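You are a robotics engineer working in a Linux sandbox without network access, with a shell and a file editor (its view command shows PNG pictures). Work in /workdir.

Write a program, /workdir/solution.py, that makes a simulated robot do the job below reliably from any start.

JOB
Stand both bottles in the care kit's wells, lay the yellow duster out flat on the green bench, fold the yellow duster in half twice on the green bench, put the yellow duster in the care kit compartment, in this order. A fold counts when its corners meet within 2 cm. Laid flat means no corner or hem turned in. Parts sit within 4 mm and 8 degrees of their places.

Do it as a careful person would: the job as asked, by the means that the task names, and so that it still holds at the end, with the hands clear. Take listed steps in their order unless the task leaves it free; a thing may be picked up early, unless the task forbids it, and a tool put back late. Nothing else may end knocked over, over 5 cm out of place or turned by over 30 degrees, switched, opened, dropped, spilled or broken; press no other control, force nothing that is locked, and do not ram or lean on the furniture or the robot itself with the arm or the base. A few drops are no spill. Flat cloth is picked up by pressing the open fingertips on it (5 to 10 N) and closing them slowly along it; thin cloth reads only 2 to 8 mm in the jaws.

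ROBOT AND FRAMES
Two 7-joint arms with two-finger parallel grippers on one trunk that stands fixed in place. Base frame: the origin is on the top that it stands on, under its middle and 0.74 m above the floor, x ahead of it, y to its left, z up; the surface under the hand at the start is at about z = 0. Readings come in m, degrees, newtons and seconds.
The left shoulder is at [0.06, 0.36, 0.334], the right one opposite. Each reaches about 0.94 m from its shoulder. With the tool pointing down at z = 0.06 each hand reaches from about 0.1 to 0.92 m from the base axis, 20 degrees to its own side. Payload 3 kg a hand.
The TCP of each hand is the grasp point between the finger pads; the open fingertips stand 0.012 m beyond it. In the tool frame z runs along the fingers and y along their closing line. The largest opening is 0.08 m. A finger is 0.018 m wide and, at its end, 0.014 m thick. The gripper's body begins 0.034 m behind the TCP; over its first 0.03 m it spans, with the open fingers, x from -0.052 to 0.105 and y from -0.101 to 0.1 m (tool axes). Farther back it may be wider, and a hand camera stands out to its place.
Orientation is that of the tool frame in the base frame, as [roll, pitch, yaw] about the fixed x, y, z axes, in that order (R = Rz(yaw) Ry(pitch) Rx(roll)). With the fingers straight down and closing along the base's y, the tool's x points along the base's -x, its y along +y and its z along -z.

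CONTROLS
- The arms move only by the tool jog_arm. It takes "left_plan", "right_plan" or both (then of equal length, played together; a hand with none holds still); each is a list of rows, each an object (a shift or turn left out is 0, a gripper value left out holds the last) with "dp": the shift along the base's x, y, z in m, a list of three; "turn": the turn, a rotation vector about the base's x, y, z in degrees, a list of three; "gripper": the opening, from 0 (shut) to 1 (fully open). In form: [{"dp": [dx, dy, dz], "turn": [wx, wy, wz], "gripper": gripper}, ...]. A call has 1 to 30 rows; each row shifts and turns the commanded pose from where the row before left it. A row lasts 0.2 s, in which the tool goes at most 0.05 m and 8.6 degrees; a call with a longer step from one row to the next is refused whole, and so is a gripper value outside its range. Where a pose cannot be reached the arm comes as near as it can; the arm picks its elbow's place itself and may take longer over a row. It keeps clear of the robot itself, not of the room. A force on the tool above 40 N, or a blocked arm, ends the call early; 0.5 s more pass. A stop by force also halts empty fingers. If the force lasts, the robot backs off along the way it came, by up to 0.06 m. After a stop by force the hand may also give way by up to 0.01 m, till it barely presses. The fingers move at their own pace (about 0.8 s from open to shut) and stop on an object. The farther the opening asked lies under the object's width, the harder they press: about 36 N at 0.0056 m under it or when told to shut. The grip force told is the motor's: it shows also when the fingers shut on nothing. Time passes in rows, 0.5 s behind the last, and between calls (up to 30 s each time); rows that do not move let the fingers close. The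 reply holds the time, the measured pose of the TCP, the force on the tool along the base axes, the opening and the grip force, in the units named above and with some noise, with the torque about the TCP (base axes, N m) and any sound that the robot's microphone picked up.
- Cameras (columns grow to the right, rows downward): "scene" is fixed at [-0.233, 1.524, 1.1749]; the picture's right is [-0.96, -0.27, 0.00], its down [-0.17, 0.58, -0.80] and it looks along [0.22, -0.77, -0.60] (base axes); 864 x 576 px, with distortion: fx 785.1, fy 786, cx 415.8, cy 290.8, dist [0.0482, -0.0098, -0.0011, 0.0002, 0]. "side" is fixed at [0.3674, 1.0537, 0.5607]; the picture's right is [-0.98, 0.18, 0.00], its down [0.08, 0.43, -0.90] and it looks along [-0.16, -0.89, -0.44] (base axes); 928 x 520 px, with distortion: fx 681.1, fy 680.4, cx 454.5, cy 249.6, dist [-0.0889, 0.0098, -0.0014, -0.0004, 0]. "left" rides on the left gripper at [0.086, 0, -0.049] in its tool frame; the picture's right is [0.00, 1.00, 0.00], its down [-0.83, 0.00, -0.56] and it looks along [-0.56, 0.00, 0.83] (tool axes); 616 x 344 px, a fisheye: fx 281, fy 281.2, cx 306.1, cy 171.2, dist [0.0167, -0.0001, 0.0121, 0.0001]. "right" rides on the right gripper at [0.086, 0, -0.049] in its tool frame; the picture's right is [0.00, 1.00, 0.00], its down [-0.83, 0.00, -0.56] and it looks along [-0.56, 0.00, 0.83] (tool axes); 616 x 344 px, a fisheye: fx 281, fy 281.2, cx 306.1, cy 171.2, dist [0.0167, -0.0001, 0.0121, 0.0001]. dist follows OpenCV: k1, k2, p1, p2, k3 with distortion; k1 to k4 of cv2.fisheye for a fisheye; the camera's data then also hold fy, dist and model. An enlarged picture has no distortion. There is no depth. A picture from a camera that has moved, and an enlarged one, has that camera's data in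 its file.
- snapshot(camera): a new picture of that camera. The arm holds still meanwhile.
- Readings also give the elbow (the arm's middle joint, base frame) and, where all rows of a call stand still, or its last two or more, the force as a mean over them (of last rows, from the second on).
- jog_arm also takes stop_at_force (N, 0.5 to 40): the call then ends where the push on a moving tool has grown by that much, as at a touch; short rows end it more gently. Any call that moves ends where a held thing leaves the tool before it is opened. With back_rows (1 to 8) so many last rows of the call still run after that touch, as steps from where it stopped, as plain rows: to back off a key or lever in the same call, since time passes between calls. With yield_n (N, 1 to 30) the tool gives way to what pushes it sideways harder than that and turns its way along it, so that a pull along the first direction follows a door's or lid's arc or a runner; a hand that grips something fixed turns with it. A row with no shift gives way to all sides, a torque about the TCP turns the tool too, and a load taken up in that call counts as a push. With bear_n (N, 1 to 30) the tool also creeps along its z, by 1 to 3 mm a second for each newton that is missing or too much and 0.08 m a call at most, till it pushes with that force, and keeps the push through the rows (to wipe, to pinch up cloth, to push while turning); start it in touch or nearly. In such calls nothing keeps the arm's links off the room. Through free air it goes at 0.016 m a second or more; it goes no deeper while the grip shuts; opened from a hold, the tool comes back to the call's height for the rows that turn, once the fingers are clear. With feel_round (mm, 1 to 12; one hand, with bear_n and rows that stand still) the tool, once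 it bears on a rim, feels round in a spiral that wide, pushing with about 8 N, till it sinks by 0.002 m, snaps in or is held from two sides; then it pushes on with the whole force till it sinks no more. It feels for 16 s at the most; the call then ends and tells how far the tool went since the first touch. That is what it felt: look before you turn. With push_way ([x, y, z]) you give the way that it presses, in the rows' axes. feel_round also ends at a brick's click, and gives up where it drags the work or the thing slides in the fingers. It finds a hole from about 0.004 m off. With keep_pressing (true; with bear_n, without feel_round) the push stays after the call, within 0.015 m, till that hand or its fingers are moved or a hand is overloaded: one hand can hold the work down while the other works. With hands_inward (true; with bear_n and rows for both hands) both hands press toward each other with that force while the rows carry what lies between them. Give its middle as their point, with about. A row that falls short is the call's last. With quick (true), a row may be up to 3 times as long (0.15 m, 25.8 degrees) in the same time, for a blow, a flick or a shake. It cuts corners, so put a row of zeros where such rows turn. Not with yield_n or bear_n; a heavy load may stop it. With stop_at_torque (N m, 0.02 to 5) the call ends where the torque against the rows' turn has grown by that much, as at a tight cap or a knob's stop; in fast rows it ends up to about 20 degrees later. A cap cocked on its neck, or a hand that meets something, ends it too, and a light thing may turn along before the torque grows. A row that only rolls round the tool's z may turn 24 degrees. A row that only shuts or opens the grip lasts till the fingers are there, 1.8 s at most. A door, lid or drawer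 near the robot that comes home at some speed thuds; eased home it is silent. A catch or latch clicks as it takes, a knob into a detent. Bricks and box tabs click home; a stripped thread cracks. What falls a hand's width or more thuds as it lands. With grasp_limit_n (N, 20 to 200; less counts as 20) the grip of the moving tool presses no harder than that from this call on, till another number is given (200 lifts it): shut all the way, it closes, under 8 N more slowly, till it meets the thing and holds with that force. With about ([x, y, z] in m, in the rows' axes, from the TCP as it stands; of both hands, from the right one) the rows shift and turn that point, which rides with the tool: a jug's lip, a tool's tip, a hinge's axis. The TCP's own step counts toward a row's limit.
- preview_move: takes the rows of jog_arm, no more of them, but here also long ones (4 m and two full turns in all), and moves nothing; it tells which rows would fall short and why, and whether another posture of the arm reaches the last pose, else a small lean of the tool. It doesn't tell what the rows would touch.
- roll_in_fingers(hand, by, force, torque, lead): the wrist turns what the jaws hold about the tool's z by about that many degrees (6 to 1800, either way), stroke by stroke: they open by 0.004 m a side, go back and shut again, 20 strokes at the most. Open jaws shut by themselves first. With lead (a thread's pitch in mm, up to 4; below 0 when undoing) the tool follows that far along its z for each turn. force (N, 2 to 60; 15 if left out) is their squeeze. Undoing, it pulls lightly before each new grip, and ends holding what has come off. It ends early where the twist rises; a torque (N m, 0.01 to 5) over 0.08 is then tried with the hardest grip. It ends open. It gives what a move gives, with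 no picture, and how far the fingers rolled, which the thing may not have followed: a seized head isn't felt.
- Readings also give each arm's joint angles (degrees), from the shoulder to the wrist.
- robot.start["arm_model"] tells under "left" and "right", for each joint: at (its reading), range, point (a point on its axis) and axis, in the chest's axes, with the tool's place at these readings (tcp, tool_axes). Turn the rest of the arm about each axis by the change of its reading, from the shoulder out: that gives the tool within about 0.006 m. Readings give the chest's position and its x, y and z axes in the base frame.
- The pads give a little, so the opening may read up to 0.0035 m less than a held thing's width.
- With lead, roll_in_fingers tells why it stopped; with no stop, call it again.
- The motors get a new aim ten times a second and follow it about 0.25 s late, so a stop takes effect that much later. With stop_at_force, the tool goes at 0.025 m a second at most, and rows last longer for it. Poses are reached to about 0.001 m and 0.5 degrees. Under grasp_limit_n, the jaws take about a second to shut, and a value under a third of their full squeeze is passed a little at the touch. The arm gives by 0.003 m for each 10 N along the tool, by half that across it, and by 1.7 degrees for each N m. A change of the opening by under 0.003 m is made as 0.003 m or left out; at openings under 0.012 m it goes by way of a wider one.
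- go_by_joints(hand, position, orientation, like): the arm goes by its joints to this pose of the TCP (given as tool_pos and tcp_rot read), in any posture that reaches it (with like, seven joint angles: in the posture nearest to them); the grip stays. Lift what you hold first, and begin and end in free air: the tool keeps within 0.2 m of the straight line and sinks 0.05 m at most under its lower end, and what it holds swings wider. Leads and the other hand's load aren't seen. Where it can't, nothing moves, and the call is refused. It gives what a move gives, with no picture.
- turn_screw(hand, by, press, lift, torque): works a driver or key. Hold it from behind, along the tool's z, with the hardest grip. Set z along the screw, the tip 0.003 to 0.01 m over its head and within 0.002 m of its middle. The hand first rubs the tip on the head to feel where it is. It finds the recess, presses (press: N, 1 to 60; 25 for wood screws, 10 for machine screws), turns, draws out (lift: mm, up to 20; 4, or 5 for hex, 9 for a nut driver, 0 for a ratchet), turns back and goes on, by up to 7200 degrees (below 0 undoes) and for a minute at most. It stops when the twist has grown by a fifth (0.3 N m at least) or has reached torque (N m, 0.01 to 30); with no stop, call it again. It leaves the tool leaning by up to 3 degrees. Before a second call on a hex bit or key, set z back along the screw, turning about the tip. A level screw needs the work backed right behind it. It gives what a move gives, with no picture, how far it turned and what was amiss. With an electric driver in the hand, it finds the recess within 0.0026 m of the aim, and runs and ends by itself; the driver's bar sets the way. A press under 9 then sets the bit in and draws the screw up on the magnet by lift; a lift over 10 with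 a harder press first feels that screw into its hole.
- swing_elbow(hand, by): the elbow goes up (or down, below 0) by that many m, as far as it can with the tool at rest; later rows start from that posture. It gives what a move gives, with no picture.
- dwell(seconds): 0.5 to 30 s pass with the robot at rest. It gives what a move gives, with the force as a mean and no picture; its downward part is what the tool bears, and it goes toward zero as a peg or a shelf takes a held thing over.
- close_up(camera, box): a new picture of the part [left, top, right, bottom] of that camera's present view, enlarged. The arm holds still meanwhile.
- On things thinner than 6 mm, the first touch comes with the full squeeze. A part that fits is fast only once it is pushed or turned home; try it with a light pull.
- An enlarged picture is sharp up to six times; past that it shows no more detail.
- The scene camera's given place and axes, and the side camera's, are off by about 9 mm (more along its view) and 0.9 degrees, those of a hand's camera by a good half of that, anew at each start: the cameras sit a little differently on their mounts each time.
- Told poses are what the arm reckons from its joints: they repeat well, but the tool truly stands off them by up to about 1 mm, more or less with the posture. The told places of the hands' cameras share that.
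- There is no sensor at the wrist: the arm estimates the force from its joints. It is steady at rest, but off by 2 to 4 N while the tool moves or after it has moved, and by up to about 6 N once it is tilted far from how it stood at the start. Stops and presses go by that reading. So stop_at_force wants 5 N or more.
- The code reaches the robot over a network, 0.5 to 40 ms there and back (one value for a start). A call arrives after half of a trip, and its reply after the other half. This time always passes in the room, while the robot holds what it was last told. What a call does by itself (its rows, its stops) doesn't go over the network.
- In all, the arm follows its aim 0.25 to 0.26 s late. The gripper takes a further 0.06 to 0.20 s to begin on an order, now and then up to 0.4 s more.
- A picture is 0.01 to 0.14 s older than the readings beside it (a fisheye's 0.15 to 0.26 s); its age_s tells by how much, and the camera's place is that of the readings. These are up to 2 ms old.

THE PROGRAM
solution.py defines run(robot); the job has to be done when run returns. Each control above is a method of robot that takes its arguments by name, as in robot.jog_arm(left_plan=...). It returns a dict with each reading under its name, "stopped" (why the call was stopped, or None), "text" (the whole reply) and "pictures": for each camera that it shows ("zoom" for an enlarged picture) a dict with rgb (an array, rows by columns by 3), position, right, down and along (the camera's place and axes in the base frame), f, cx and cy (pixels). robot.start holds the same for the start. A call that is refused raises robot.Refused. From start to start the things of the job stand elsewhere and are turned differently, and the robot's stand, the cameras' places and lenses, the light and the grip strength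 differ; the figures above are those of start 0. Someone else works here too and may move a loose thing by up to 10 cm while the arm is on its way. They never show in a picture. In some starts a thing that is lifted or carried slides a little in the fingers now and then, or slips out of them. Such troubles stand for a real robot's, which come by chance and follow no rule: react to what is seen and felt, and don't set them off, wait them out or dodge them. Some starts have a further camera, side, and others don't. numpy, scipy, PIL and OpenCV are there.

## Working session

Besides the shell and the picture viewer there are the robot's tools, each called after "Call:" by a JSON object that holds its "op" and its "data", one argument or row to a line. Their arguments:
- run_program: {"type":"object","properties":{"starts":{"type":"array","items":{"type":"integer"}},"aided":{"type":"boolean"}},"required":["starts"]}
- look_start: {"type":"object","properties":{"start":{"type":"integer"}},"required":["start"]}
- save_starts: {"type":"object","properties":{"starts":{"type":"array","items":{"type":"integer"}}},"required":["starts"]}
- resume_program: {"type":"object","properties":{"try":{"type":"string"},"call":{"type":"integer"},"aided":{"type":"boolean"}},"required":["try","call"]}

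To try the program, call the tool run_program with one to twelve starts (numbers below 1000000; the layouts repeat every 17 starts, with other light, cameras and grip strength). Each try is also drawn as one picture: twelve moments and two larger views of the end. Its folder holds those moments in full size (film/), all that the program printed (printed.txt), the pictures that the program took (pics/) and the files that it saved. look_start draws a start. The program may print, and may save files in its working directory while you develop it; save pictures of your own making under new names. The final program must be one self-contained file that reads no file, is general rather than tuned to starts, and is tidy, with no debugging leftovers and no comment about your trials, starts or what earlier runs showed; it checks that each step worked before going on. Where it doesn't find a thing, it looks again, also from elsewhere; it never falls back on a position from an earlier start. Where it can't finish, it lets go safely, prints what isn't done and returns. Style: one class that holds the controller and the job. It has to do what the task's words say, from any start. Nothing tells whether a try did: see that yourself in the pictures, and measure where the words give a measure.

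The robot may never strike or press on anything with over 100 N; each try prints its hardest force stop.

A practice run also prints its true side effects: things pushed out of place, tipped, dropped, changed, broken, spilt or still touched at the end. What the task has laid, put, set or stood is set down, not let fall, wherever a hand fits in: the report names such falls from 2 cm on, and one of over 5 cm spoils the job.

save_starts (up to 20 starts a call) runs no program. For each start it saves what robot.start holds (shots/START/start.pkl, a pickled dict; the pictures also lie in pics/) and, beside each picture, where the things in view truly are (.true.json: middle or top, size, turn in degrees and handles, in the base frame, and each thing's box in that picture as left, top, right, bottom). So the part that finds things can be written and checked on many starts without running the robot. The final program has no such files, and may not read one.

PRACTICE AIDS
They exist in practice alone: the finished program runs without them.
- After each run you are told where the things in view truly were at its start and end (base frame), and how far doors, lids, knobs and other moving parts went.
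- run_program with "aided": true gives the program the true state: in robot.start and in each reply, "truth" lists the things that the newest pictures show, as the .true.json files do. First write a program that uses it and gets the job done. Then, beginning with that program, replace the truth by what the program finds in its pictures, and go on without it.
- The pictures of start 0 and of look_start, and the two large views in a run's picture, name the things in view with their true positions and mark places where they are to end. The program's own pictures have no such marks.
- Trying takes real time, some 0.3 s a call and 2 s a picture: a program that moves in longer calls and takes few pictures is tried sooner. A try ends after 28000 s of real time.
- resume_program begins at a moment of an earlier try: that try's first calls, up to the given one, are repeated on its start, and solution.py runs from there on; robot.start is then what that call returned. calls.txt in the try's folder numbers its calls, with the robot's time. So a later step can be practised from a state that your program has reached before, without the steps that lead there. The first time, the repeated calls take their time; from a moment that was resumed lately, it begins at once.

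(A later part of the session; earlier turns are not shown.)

```bash
cd /workdir; cat src/40_bottles.py src/50_cloth.py
```

```text
    # ------------------------------------------------------------------ bottles

    def plan_carry(self, name):
        """The hand, and its poses at the bottle's cap and in the well, for carrying it upright."""
        bottle, (place, floor) = BOTTLES[name], self.bottles[name]
        well, grip = self.on_kit(bottle['well']), bottle['height'] - 0.004
        others, self.bottles = self.bottles, {key: spot for key, spot in self.bottles.items() if key != name}
        yaws, plans = np.arange(-180.0, 181.0, 10.0), []
        for hand, pitch in itertools.product(HANDS, range(-40, 65, 10)):
            picks = np.array([pose_of(place, floor + grip, yaw, pitch, opening=0.06) for yaw in yaws])
            drops = np.array([pose_of(well, KIT_FLOOR + grip, yaw, pitch, opening=0.04) for yaw in yaws])
            lacks = [np.maximum(0.011 - np.min([self.margins(hand, stage) for stage in (
                poses, changed(poses, z=poses[0, 2] + 0.04), drawn_back(poses, 0.05))], axis=0), 0)
                for poses in (picks, drops)]
            cost = (300 * np.add.outer(*lacks) + np.abs(np.subtract.outer(yaws, yaws)) / 150
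                    + np.abs(yaws - self.aim[hand][3])[:, None] / 200 + abs(pitch) / (40 if pitch > 0 else 25)
                    + (1.5 if hand == LEFT else 0))
            pick, drop = np.unravel_index(np.argmin(cost), cost.shape)
            plans.append((cost.min(), hand, picks[pick], drops[drop]))
        self.bottles = others
        return min(plans, key=lambda plan: plan[0])[1:]

    def take_bottle(self, name):
        """Grips the bottle by its cap. Returns the hand and its pose in the well, or None."""
        hand, pick, drop = self.plan_carry(name)
        self.travel({hand: changed(drawn_back(pick, 0.05), opening=FULL_OPENING), OTHER[hand]: self.resting(OTHER[hand])})
        place, floor = self.bottles.pop(name)
        seen = self.find_bottle([self.picture(hand, pick[:3] - [0, 0, 0.03], 260)], name, place, floor)
        if seen is None:
            return None
        if np.linalg.norm(seen - place) > 0.015:
            self.bottles[name] = (seen, floor)
            return None
        pick = changed(pick, xy=seen)
        if self.move({hand: drawn_back(pick, 0.035)}, {hand: pick, 'step': 0.02}, {'rows': 1}):
            self.move({hand: changed(pick, opening=0.03)}, {hand: changed(pick, opening=0.0)}, {'rows': 1})
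        if self.holds_cap(hand):
            return hand, drop
        self.let_go(hand, 0.06)
        return None

    def holds_cap(self, hand):
        return abs(self.state[hand + '_opening'] - 2 * CAP_RADIUS) < 0.005 and self.aim[hand][6] == 0

    def let_go(self, hand, opening):
        """Opens the jaws where they are and draws the hand back."""
        self.load.pop(hand, None)
        pose = changed(self.aim[hand], opening=opening)
        self.move({hand: pose}, {hand: drawn_back(pose, 0.05), 'step': 0.025}, {'rows': 1})

    def set_in_well(self, hand, name, drop):
        """Carries the held bottle low to its well and eases it in."""
        bottle, seated = BOTTLES[name], drop[2]
        self.load[hand] = np.array([[0, 0, -depth, bottle['radius']]
                                    for depth in (0.03, 0.055, bottle['height'] - bottle['radius'] - 0.006)])
        over = changed(drop, z=seated + KIT_TOP - KIT_FLOOR + 0.008, opening=0.0)
        aside = changed(over, xy=over[:2] + (0.035 + 0.0004 * max(over[4], 0)) * heading(over[3]))
        if self.margins(hand, aside)[0] < 0:
            aside = over
        self.travel({hand: aside}, over[2], step=0.03)
        view = self.picture(hand, raised(over[:2], KIT_TOP), 320)
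        self.kit, score = self.fit_kit([view], self.kit, 0.001)
        log('kit', self.kit, score, 'aside', aside[:2] - over[:2])
        over = changed(over, xy=self.on_kit(bottle['well']))
        self.move({hand: over}, {'rows': 1})
        self.move({hand: changed(over, z=seated - 0.002)}, step=0.005, stop_at_force=6)
        log('RES first', name, self.aim[hand][2] - seated, over)
        if self.aim[hand][2] > seated + 0.012:
            self.move({hand: self.aim[hand], 'rows': 2}, bear_n=10, feel_round=4, push_way=[0, 0, -1])
            log('RES felt', name, self.aim[hand][2] - seated, self.aim[hand][:2] - over[:2])

    def look_for_bottle(self, name, near):
        """Looks for a bottle from above where it last was, then from elsewhere."""
        views = []
        for target, yaw in ((near, None), (near, 60), (self.kit[:2], 0), ((0.42, -0.15), 0)):
            views.append(self.look_at(RIGHT, raised(target, 0.05), 0.33, yaw, 360))
            place = self.find_bottle(views[-2:], name, near if len(views) < 3 else None)
            if place is not None:
                self.bottles[name] = (place, 0.0)
                return
        raise Trouble('the ' + name + ' is not to be seen standing')

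    def stow_bottle(self, name):
        """Stands a bottle in its well, and sees that it stands there."""
        bottle, last = BOTTLES[name], np.array([0.45, -0.3])
        for _ in range(6):
            if name not in self.bottles:
                self.look_for_bottle(name, last)
            last = self.bottles[name][0]
            held = self.take_bottle(name)
            if not held:
                continue
            hand, drop = held
            try:
                self.set_in_well(hand, name, drop)
            except Trouble:
                if self.holds_cap(hand):
                    raise
            last = self.aim[hand][:2]
            self.let_go(hand, 0.04)
            well = self.on_kit(bottle['well'])
            if np.linalg.norm(last - well) < 0.02:
                view = self.picture(hand, raised(well, 0.07), 260)
                place = self.find_bottle([view], name, well, KIT_FLOOR)
                log('RES check', name, None if place is None else place - well)
                if place is not None and np.linalg.norm(place - well) < 0.007:
                    self.bottles[name] = (well, KIT_FLOOR)
                    return
        raise Trouble('the ' + name + ' is not in its well')

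    # ------------------------------------------------------------------ seeing the duster

    def see_duster(self, near):
        """The duster's outline as seen from above; looks again if it isn't seen whole."""
        targets = [near, near, (0.38, 0.3), (0.38, -0.1)]
        for attempt in range(len(targets)):
            target = np.array(targets[attempt])
            hand = LEFT if target[1] > -0.08 else RIGHT
            view = self.look_at(hand, raised(target, 0.0), 0.46 + 0.03 * attempt, 0, 310 + 16 * attempt)
            mask = self.cloth_mask(view, 0.001)
            if not mask.any():
                continue
            outline = max(cv2.findContours(mask, cv2.RETR_EXTERNAL, cv2.CHAIN_APPROX_NONE)[0], key=len)
            outline = MAP_ORIGIN + 0.001 * outline[:, 0, ::-1]
            middle = (outline.min(axis=0) + outline.max(axis=0)) / 2
            beyond = outline + 0.006 * (outline - middle) / np.linalg.norm(outline - middle, axis=1, keepdims=True)
            if sampled(view, view['smooth'], raised(beyond, 0.0))[:, 3].min() > 0.5:
                return self.described(view, outline)
            targets.insert(attempt + 1, middle)
        raise Trouble('the duster is not to be seen')

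    @staticmethod
    def described(view, outline):
        """Area, middle and convex corners of an outline, which runs anticlockwise with points 2 mm apart."""
        area = cv2.contourArea(outline.astype(np.float32), True)
        outline = outline if area > 0 else outline[::-1]
        outline = np.mean([np.roll(outline, shift, axis=0) for shift in (-1, 0, 1)], axis=0)
        length = np.cumsum(np.linalg.norm(outline - np.roll(outline, 1, axis=0), axis=1))
        steps = np.arange(0, length[-1], 0.002)
        outline = np.column_stack([np.interp(steps, length, column, period=length[-1]) for column in outline.T])
        count = len(outline)
        before, after = (np.roll(outline, shift, axis=0) - outline for shift in (8, -8))
        angles = (np.degrees(np.arctan2(*before.T[::-1]) - np.arctan2(*after.T[::-1]))) % 360
        corners = []
        for index in np.flatnonzero((angles < 135) & (angles <= np.min(
                [np.roll(angles, shift) for shift in range(-7, 8)], axis=0))):
            lines, runs = [], []
            for way in (1, -1):
                points = outline[(index + way * np.arange(3, count // 2)) % count]
                run = 8
                while run < min(len(points), 160):
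                    off = (points[:run] - points[0]) @ across(unit(points[run] - points[0]))
                    bend = unit(points[run] - points[run - 5]) @ unit(points[run - 5] - points[max(run - 25, 0)])
                    if np.abs(off).max() > 0.002 + 0.00008 * run or bend < 0.8:
                        break
                    run += 1
                near = points[:int(np.clip(run - 3, 6, 25))]
                direction = np.linalg.svd(near - near.mean(axis=0))[2][0]
                lines.append((near.mean(axis=0), direction * np.sign(direction @ (near[-1] - near[0]))))
                runs.append(points[max(run - 3, 0)])
            (first, along), (second, back) = lines
            angle = (bearing(back) - bearing(along)) % 360
            point = outline[index]
            if 30 < angle < 150:
                point = first + along * ((second - first) @ across(back)) / (along @ across(back))
            blunt = np.linalg.norm(outline - point, axis=1).min()
            corners.append(dict(tip=outline[index], point=point if blunt < 0.012 else outline[index], blunt=blunt,
                                angle=angle, sides=(along, back), ends=runs,
                                inward=unit(unit(before[index]) + unit(after[index]))))
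        shading = np.linalg.norm(blurred(view['smooth'][..., :3], 0.5) - blurred(view['smooth'][..., :3], 2.5), axis=2)
        shading = (shading / np.linalg.norm(view['smooth'][..., :3], axis=2).clip(0.05)).astype(np.float32)
        for corner in corners:
            patch = corner['point'] + grid(*[np.arange(0.007, 0.045, 0.001)] * 2) @ np.array(corner['sides'])
            corner['rough'] = np.percentile(sampled(view, shading, raised(patch, 0.002)), 97)
            corner['runs'] = [np.linalg.norm(end - corner['point']) for end in corner['ends']]
        return dict(outline=outline, area=abs(area) / DUSTER ** 2, corners=corners, view=view,
                    middle=(outline.min(axis=0) + outline.max(axis=0)) / 2)

    # ------------------------------------------------------------------ handling the duster

    def ground_room(self, points):
        """How far points on the bench are from anything that stands on it."""
        cells = np.clip(np.rint((points - MAP_ORIGIN) / MAP_CELL).astype(int), 0, np.array(MAP_SHAPE) - 1)
        off_kit = np.maximum(np.abs(turned(points - self.kit[:2], -self.kit[2])) - KIT_HALF, 0)
        return np.minimum(self.room[cells[..., 0], cells[..., 1]], np.linalg.norm(off_kit, axis=-1))

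    def pinch_options(self, hand, spot):
        """Poses, with their costs, in which a hand can pinch at a spot (place, closing line, play, opening)."""
        place, closing, play, opening = spot
        turns = np.arange(-play, play + 1, 15.0)
        options = grid(turns, bearing(closing) - 90 + np.array([-360, -180, 0, 180, 360]), np.arange(-24.0, 49.0, 4.0))
        options = options[np.abs(options[:, 0] + options[:, 1]) < 200]
        poses = np.array([pose_of(place, 0.014, turn + yaw, pitch, opening=opening) for turn, yaw, pitch in options])
        margin = np.minimum(self.margins(hand, poses), self.margins(hand, changed(poses, z=0.1)))
        cost = (np.abs(options[:, 0]) / 60 + np.abs(poses[:, 3]) / 150 + (poses[:, 4] / 20) ** 2
                + 400 * np.maximum(0.008 - margin, 0))
        best = np.argsort(cost)[:60]
        return poses[best], cost[best]

    def plan_pinches(self, spots):
        """The cost and {hand: pose} of the best way to pinch at one spot or two, and {hand: index of its spot}."""
        plans = []
        for hands in itertools.permutations(HANDS, len(spots)):
            poses, costs = zip(*(self.pinch_options(hand, spot) for hand, spot in zip(hands, spots)))
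            cost = costs[0]
            if len(spots) == 2:
                balls = [arm_balls(hand, option)[0] for hand, option in zip(hands, poses)]
                cost = np.add.outer(*costs) + 400 * np.maximum(0.02 - ball_gap(balls[0][:, None], balls[1][None]), 0)
                cost += 3 * max(0, SIDE[hands[0]] * unit(spots[1][0] - spots[0][0])[1])
            best = np.unravel_index(np.argmin(cost), cost.shape)
            plans.append((cost.min(), {hand: option[i] for hand, option, i in zip(hands, poses, best)},
                          {hand: i for i, hand in enumerate(hands)}))
        return min(plans, key=lambda plan: plan[0])

    @staticmethod
    def touch_height(pose):
        """The TCP's height when the fingertips touch the bare bench."""
        return 0.012 * np.cos(np.radians(pose[4])) + 0.007 * abs(np.sin(np.radians(pose[4])))

    def holds_cloth(self, hand):
        return self.aim[hand][6] == 0 and self.state[hand + '_opening'] > 0.0008

    def pinch(self, poses, clear=0.012):
        """Presses the open fingertips on the cloth and closes them. Returns whether all hands hold it."""
        goals = {OTHER[hand]: self.resting(OTHER[hand]) for hand in poses if not self.holds_cloth(OTHER[hand])}
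        self.travel({**goals, **{hand: changed(pose, z=0.06 + clear) for hand, pose in poses.items()}}, 0.13)
        self.move({**{hand: changed(pose, z=self.touch_height(pose) + clear) for hand, pose in poses.items()},
                   'step': 0.025})
        for hand, pose in poses.items():
            self.move({hand: changed(pose, z=self.touch_height(pose) - 0.003)}, step=0.004, stop_at_force=5)
        log('touch', {h: round(self.aim[h][2] - self.touch_height(poses[h]), 4) for h in poses})
        pressed = {hand: changed(pose, z=self.measured(hand)[2] - self.V['press']) for hand, pose in poses.items()}
        widest = max(pose[6] for pose in poses.values())
        shares = [*np.arange(1, 0.013 / widest, -0.009 / widest), 0.0, 0.0]
        for _ in range(3):
            if self.move(*({hand: changed(pose, opening=pose[6] * share) for hand, pose in pressed.items()}
                           for share in shares)):
                break
            pressed = {hand: changed(pose, z=pose[2] + 0.001) for hand, pose in pressed.items()}
            shares = [0.0, 0.0]
        self.move({hand: changed(self.aim[hand], z=0.035, opening=0.0) for hand in poses}, step=0.012)
        log('RES pinch', {h: (self.state[h + '_opening'], poses[h][[0, 1, 3, 4, 6]]) for h in poses})
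        return all(self.holds_cloth(hand) for hand in poses)

    def drop_cloth(self):
        """Lowers whatever cloth is held to the bench, opens the jaws and lifts the hands."""
        hands = [hand for hand in HANDS if self.aim[hand][6] == 0]
        low = {hand: self.eased(hand, changed(self.aim[hand], z=0.022)) if self.holds_cloth(hand) else self.aim[hand]
               for hand in hands}
        self.move(low, {hand: changed(pose, opening=0.04) for hand, pose in low.items()},
                  {hand: changed(pose, z=max(pose[2], 0.1), opening=0.04) for hand, pose in low.items()})

    def place_for(self, depth, width, wish):
        """The middle of a free patch of bench, depth along x and width along y, close to the wished one."""
        middles = grid(np.arange(0.3, 0.5, 0.01), np.arange(-0.1, 0.3, 0.01))
        patch = grid(np.linspace(-depth / 2, depth / 2, 12), np.linspace(-width / 2, width / 2, 12))
        room = self.ground_room(middles[:, None] + patch).min(axis=1)
        return middles[np.argmin(np.linalg.norm(middles - wish, axis=1) + 5 * np.maximum(0.06 - room, 0))]

    def hang_out(self, spot):
        """Lifts the duster by one spot and trails it out along y, which brings a corner to its far end."""
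        _, poses, _ = self.plan_pinches([spot])
        (hand, pose), = poses.items()
        middle = self.place_for(0.16, 0.44, (0.4, 0.05))
        if not self.pinch(poses, 0.03):
            self.drop_cloth()
            return pose[:2]
        side = np.array([0, SIDE[hand]])
        stops = [(pose[:2], 0.15), ((pose[:2] + middle) / 2, 0.4), (middle - 0.22 * side, 0.44), (middle - 0.17 * side, 0.38),
                 (middle + 0.12 * side, 0.1), (middle + 0.22 * side, 0.022)]
        self.move(*({hand: self.eased(hand, changed(pose, xy=xy, z=z, pitch=0, opening=0.0), range(-32, 33, 8))}
                    for xy, z in stops))
        self.drop_cloth()
        return middle

    def spread(self, spots, poses, hem):
        """Lifts the duster by two spots, stretches it between the hands and lays it down along x."""
        line = poses[LEFT][:2] - poses[RIGHT][:2]
        apart, turn = np.linalg.norm(line), wrapped(90 - bearing(line))
        centre = (poses[LEFT][:2] + poses[RIGHT][:2]) / 2
        way = 1.0 if hem is None else -np.sign(turned(hem, turn)[0])
        depth = DUSTER if apart < 0.33 else 0.25
        middle = self.place_for(depth, apart + 0.04, (0.41, 0.02))
        if not self.pinch(poses, 0.012 if hem is not None else 0.02):
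            self.drop_cloth()
            return centre

        def both(xy, z, share=1.0, rolls=range(-24, 25, 8)):
            offset = apart / 2 * heading(90 - turn * (1 - share))
            return {hand: self.eased(hand, pose_of(xy + SIDE[hand] * offset, z, poses[hand][3] + turn * share,
                                                   opening=0.0), rolls) for hand in HANDS}

        begin, end = (middle + [sign * way * depth / 2, 0] for sign in (-1, 1))
        begin, end, top = begin - [0.02 * way, 0], end - [0.01 * way, 0], depth + 0.035
        lift = [both(centre + (begin - centre) * share, z, share) for share, z in ((0, 0.12), (0.33, 0.26), (0.66, top), (1, top))]
        if not self.move(*lift):
            self.drop_cloth()
            return centre
        if not self.V['known']:
            wide = changed(self.aim[LEFT], xy=self.aim[LEFT][:2] + [0, min(0.06, 0.41 - apart)])
            self.move({LEFT: wide}, step=0.005, stop_at_force=6)
            log('RES stretch', round(apart, 3), round(self.aim[LEFT][1] - self.aim[RIGHT][1], 3))
            apart = self.aim[LEFT][1] - self.aim[RIGHT][1] - 0.004
        lay = [both(begin + (end - begin) * share, z) for share, z in ((0.12, top - 0.045), (0.5, top * 0.5), (0.85, 0.07))]
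        low = both(end, 0.02, rolls=(0,))
        if not self.move(*lay, low, step=0.035):
            self.drop_cloth()
            return middle
        self.release(low, {hand: unit([way, SIDE[hand]]) for hand in HANDS})
        return middle

    def release(self, poses, outward):
        V = self.V
        low = {hand: changed(pose, z=self.touch_height(pose) + V['rz']) for hand, pose in poses.items()}
        self.move(low, step=0.003)
        opened = {hand: changed(pose, opening=V['ro']) for hand, pose in low.items()}
        swept = {hand: changed(pose, xy=pose[:2] + V['sweep'] * outward[hand]) for hand, pose in opened.items()}
        self.move(opened, {**swept, 'step': 0.012}, {hand: changed(pose, z=0.08) for hand, pose in swept.items()})

    def tip_spot(self, duster, tip):
        """A pinch across the outline's tip."""
        outline = duster['outline']
        inward = unit(outline[np.linalg.norm(outline - tip, axis=1) < 0.05].mean(axis=0) - tip)
        return tip + 0.018 * inward, across(inward), 45, 0.05

    def corner_spot(self, corner, side):
        """A pinch in a corner, for carrying the hem on this side of it."""
        along, other = corner['sides'][side], corner['sides'][1 - side]
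        V = self.V
        if V['mode'] == 'along':
            return corner['point'] + (V['b'] + V['w'] / 2) * along + V['c'] * other, along, 0, V['w']
        if V['mode'] == 'across':
            return corner['point'] + (V['b'] + V['w'] / 2) * other + V['c'] * along, other, 0, V['w']
        diagonal = unit(along + other)
        return corner['point'] + (V['b'] + V['w'] / 2) * diagonal, diagonal, 0, V['w']

    def spread_options(self, duster):
        """(merit, spots, direction from the hem into the cloth, both are corners) of hems that can be carried."""
        def merit(corner):
            return (1 - abs(corner['angle'] - 90) / 40 - corner['blunt'] / 0.012 - corner['rough'] / 0.12
                    - max(0, 0.05 - min(corner['runs'])) / 0.05)

        options = []
        for corner, side in itertools.product(duster['corners'], (0, 1)):
            run, end = corner['runs'][side], corner['ends'][side]
            if merit(corner) < -0.2 or not 0.17 < run < 0.325:
                continue
            along = unit(end - corner['point'])
            inward = across(along) * (1, -1)[side]
            mate = min(duster['corners'], key=lambda other: np.linalg.norm(other['point'] - end))
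            length = np.linalg.norm(mate['point'] - corner['point'])
            if np.linalg.norm(mate['point'] - end) < 0.03 and merit(mate) > -0.2 and length > 0.26:
                options.append((merit(corner) + merit(mate) + 1 - abs(length - DUSTER) / 0.03,
                                [self.corner_spot(corner, side), self.corner_spot(mate, 1 - side)], inward, True))
            else:
                spot = (end - 0.012 * along + 0.012 * inward, along, 45, 0.045)
                options.append((merit(corner) - abs(run - 0.29) / 0.1, [self.corner_spot(corner, side), spot], inward, False))
        return options

    def open_up(self, duster):
        """One move toward a flat duster. Returns where it then lies."""
        plans = []
        for merit, spots, inward, known in self.spread_options(duster):
            cost, poses, _ = self.plan_pinches(spots)
            log('  option', round(merit, 2), round(cost, 2), known, spots[0][0], spots[1][0])
            if cost < 8:
                plans.append((merit - cost / 8, spots, poses, inward, known))
        if plans:
            _, spots, poses, inward, known = max(plans, key=lambda plan: plan[0])
            self.V['known'] = known
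            self.note(duster, 'corners' if known else 'hem', poses)
            return self.spread(spots, poses, inward)
        outline = duster['outline'][::2]
        apart = np.linalg.norm(outline[:, None] - outline, axis=2)
        spots = [self.tip_spot(duster, outline[index]) for index in np.unravel_index(np.argmax(apart), apart.shape)]
        cost, poses, _ = self.plan_pinches(spots)
        if apart.max() > 0.32 and cost < 8:
            self.V['known'] = False
            self.note(duster, 'tips', poses)
            return self.spread(spots, poses, None)
        if self.trailing is not None:
            spot = min(spots, key=lambda spot: np.linalg.norm(spot[0] - self.trailing))
        else:
            spot = max(spots, key=lambda spot: spot[0][1])
        self.note(duster, 'hang', self.plan_pinches([spot])[1])
        middle = self.hang_out(spot)
        self.trailing = 2 * middle - self.aim[min(HANDS, key=lambda h: self.aim[h][2])][:2]
        return middle
```

```bash
cd /workdir; cat dev/debug.py dev/e_flat.py dev/build.sh dev/starts.py dev/mont.py dev/fake.py; ls runs
```

```text
# ======================= development only =======================
import time, pickle
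np.set_printoptions(precision=3, suppress=True, linewidth=220)
LOG = open('log.txt', 'w')
def log(*a):
    print(*a, file=LOG, flush=True)

class Spy:
    def __init__(self, robot):
        self.last = 0; self.r = robot; self.start = robot.start; self.Refused = robot.Refused
        self.t0 = time.time(); self.n = 0; self.truth = {}; self.note(robot.start)
        self.id = STARTS.get(tuple(robot.start['left_tool_pos']), -1)
    def note(self, s):
        for t in s.get('truth') or []:
            self.truth[t['name']] = t
            if t['name'] == 'yellow duster' and t['own_corners'] != getattr(self, 'last', 0) and s.get('pictures'):
                self.last = t['own_corners']
                C = np.array(t['own_corners'])
                log('   truth', t['own_corners'], 'open', t['lies_open'], 'top', t['top_z'], 'sides', np.linalg.norm(C - np.roll(C, -1, 0), axis=1))
    def __getattr__(self, name):
        f = getattr(self.r, name)
        def call(**kw):
            s = f(**kw); self.n += 1
            head = f"  #{self.n} {name} rt={time.time()-self.t0:.0f} t={s.get('clock')}"
            if name == 'jog_arm':
                extra = [l for l in s['text'].split('\n') if not l.startswith(('clock', 'left_', 'right_', 'chest', 'left joints', 'right joints', 'stop'))]
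                for h in HANDS:
                    if h + '_plan' in kw:
                        head += f" | {h[0]}{len(kw[h+'_plan'])} {s[h+'_tool_pos']} F={s[h+'_wrist_force']} o={s[h+'_opening']} g={s[h+'_finger_force']}"
                if s['stopped'] or extra: head += f"\n  !! {s['stopped']} {extra} q={s['left_joint angles']} {s['right_joint angles']}"
            log(head); self.note(s)
            return s
        return call

def note(self, duster, what, poses=None):
    self.count = getattr(self, 'count', 0) + 1
    v = duster['view']; mid = duster['middle']; cell = 0.001; o = mid - 0.24
    im = np.clip(top_view(v, v['rgb'], o, (480, 480), cell, 0.002), 0, 255).astype(np.uint8)[..., ::-1].copy()
    px = lambda p: tuple(int(round(t)) for t in ((np.asarray(p)[:2] - o) / cell)[::-1])
    T = self.robot.truth.get('yellow duster')
    if T:
        for c in T['own_corners']: cv2.circle(im, px(c), 5, (0, 0, 255), 1, cv2.LINE_AA)
    for h, p in (poses or {}).items():
        u = heading(p[3] + 90) * p[6] / 2
        cv2.line(im, px(p[:2] - u), px(p[:2] + u), (255, 0, 0) if h == LEFT else (255, 0, 255), 2, cv2.LINE_AA)
    cv2.putText(im, f"{self.robot.id}.{self.count} {what} a={duster['area']:.2f} T={T['lies_open'] if T else '-'}", (3, 470), 0, 0.8, (255, 255, 255), 2, cv2.LINE_AA)
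    cv2.imwrite(f'n{self.count:02d}.jpg', im)
    log('RES note', self.count, what, round(duster['area'], 3), T['lies_open'] if T else '', 'call', self.robot.n, 'rt', round(time.time() - self.robot.t0))
    keep = {k: v[k] for k in v if k not in ('red', 'blue', 'light', 'bench', 'yellow', 'smooth')}
    pickle.dump(dict(view=keep, truth=T, kit=self.kit, bottles=self.bottles, walls=self.walls, room=None if self.room is None else self.room.astype(np.float16), err=self.camera_error, bench=self.bench_colour, aim=self.aim, call=self.robot.n), open(f'n{self.count:02d}.pkl', 'wb'))
Job.note = note

VARIANTS = [dict(mode=m, w=w, b=b, c=c, rz=rz, ro=ro, sweep=sw, press=0.0015, known=False) for m, w, b, c, rz, ro, sw in [
    ('along', 0.036, 0.005, 0.009, 0.005, 0.03, 0.0), ('along', 0.036, 0.005, 0.009, 0.0005, 0.04, 0.0), ('along', 0.036, 0.005, 0.009, 0.003, 0.03, 0.04),
    ('across', 0.03, 0.003, 0.009, 0.005, 0.03, 0.0), ('across', 0.03, 0.003, 0.009, 0.003, 0.03, 0.04), ('diag', 0.034, 0.005, 0.0, 0.003, 0.03, 0.04)]]
def run(robot):
    j = Job(Spy(robot)); j.trailing = None
    j.V = VARIANTS[[0, 1, 2, 3, 4, 5, 6, 7, 9, 11, 14, 15].index(j.robot.id) % 6]; log('RES variant', j.V)
    j.survey()
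    for name in BOTTLES:
        j.stow_bottle(name)
    near = np.array([0.36, 0.28])
    for k in range(7):
        d = j.see_duster(near)
        j.map_bench([d['view']])
        if k == 6 or time.time() - j.robot.t0 > 700: break
        near = j.open_up(d)
    j.note(d, 'end')
#!/bin/bash
# build.sh [experiment.py]
cd /workdir
if [ -z "$1" ]; then cat src/*.py > solution.py; else cat $(ls src/*.py | grep -v 99_) dev/starts.py dev/debug.py $1 > solution.py; fi
python3 -c "import ast;ast.parse(open('solution.py').read())" && wc -l solution.py
STARTS = {(0.5503, 0.1035, 0.286): 0, (0.548, 0.114, 0.3115): 1, (0.4896, 0.2441, 0.2997): 2, (0.5553, 0.0669, 0.2746): 3, (0.5507, 0.0892, 0.2775): 4, (0.5421, 0.1229, 0.3454): 5, (0.688, 0.0439, 0.2787): 6, (0.5425, 0.2642, 0.3113): 7, (0.6076, 0.0269, 0.3172): 8, (0.6471, 0.2633, 0.2941): 9, (0.5973, 0.1106, 0.3308): 10, (0.5456, 0.1255, 0.2842): 11, (0.4985, 0.2054, 0.3186): 12, (0.6318, 0.0697, 0.289): 13, (0.4937, 0.2403, 0.3406): 14, (0.5952, 0.3514, 0.3019): 15, (0.5111, 0.1836, 0.3231): 16, (0.5549, 0.0803, 0.3468): 17, (0.5059, 0.0915, 0.3389): 18, (0.5528, 0.1733, 0.3532): 19}
import sys, glob, cv2, numpy as np, os
def mont(files, out='/workdir/tmp/a.png', cols=3, w=520, h=None, labels=None):
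    ims = []
    for i, f in enumerate(files):
        im = cv2.imread(f) if isinstance(f, str) else f
        s = w / im.shape[1]
        if h: s = min(s, h / im.shape[0])
        im = cv2.resize(im, None, fx=s, fy=s, interpolation=cv2.INTER_AREA if s < 1 else cv2.INTER_CUBIC)
        lab = labels[i] if labels else ((f.split('/')[-3] if 'runs' in f and f.count('/') >= 3 else f.split('/')[-2])[-12:] + ' ' + os.path.basename(f)[:-4] if isinstance(f, str) else '')
        cv2.putText(im, lab, (3, 14), 0, 0.45, (255, 255, 255), 1, cv2.LINE_AA)
        ims.append(im)
    rows = []
    for i in range(0, len(ims), cols):
        r = ims[i:i + cols]; H = max(m.shape[0] for m in r)
        row = np.zeros((H, w * cols, 3), np.uint8)
        for j, m in enumerate(r): row[:m.shape[0], j * w:j * w + m.shape[1]] = m[:, :w]
        rows.append(row)
    cv2.imwrite(out, np.vstack(rows))
if __name__ == '__main__':
    a = sys.argv[1:]
    cols, w = int(a[0]), int(a[1])
    mont([f for g in a[2:] for f in sorted(glob.glob(g))], cols=cols, w=w, h=w)
"""a kinematic stand-in for the robot: replays a picture, to catch slips of the pen offline"""
import sys,os,pickle,numpy as np
from scipy.spatial.transform import Rotation
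class Fake:
    Refused=Exception
    def __init__(s,start):
        s.start=start; s.s={k:v for k,v in start.items() if k!='pictures'}; s.rows=0
    def jog_arm(s,**kw):
        st=dict(s.s); st['stopped']=None; st['text']=''
        for h in ('left','right'):
            if h+'_plan' in kw:
                assert 1<=len(kw[h+'_plan'])<=30
                p=np.array(st[h+'_tool_pos']); r=Rotation.from_euler('xyz',st[h+'_tcp_rot'],degrees=True)
                for row in kw[h+'_plan']:
                    assert np.linalg.norm(row['dp'])<=0.05 and np.linalg.norm(row['turn'])<=8.6,row
                    p=p+row['dp']; r=Rotation.from_rotvec(row['turn'],degrees=True)*r
                    st[h+'_opening']=max(row['gripper']*0.08,0.002)
                st[h+'_tool_pos']=p.round(4).tolist(); st[h+'_tcp_rot']=r.as_euler('xyz',degrees=True).tolist(); n=len(kw[h+'_plan'])
        st['clock']+=0.2*n+0.5; s.s=st
        return st
002_start0
003_start0
003_start10
003_start13
003_start5
004_start0
004_start13
004_start3
004_start4
004_start5
004_start6
004_start8
004_start9
005_start13
006_start13
007_start13
008_start13
009_start0
009_start1
009_start12
009_start15
009_start2
009_start3
009_start4
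009_start5
009_start6
009_start7
009_start8
009_start9
010_start0
010_start11
010_start13
010_start14
010_start15
010_start16
010_start3
010_start4
010_start5
010_start6
010_start8
010_start9
```

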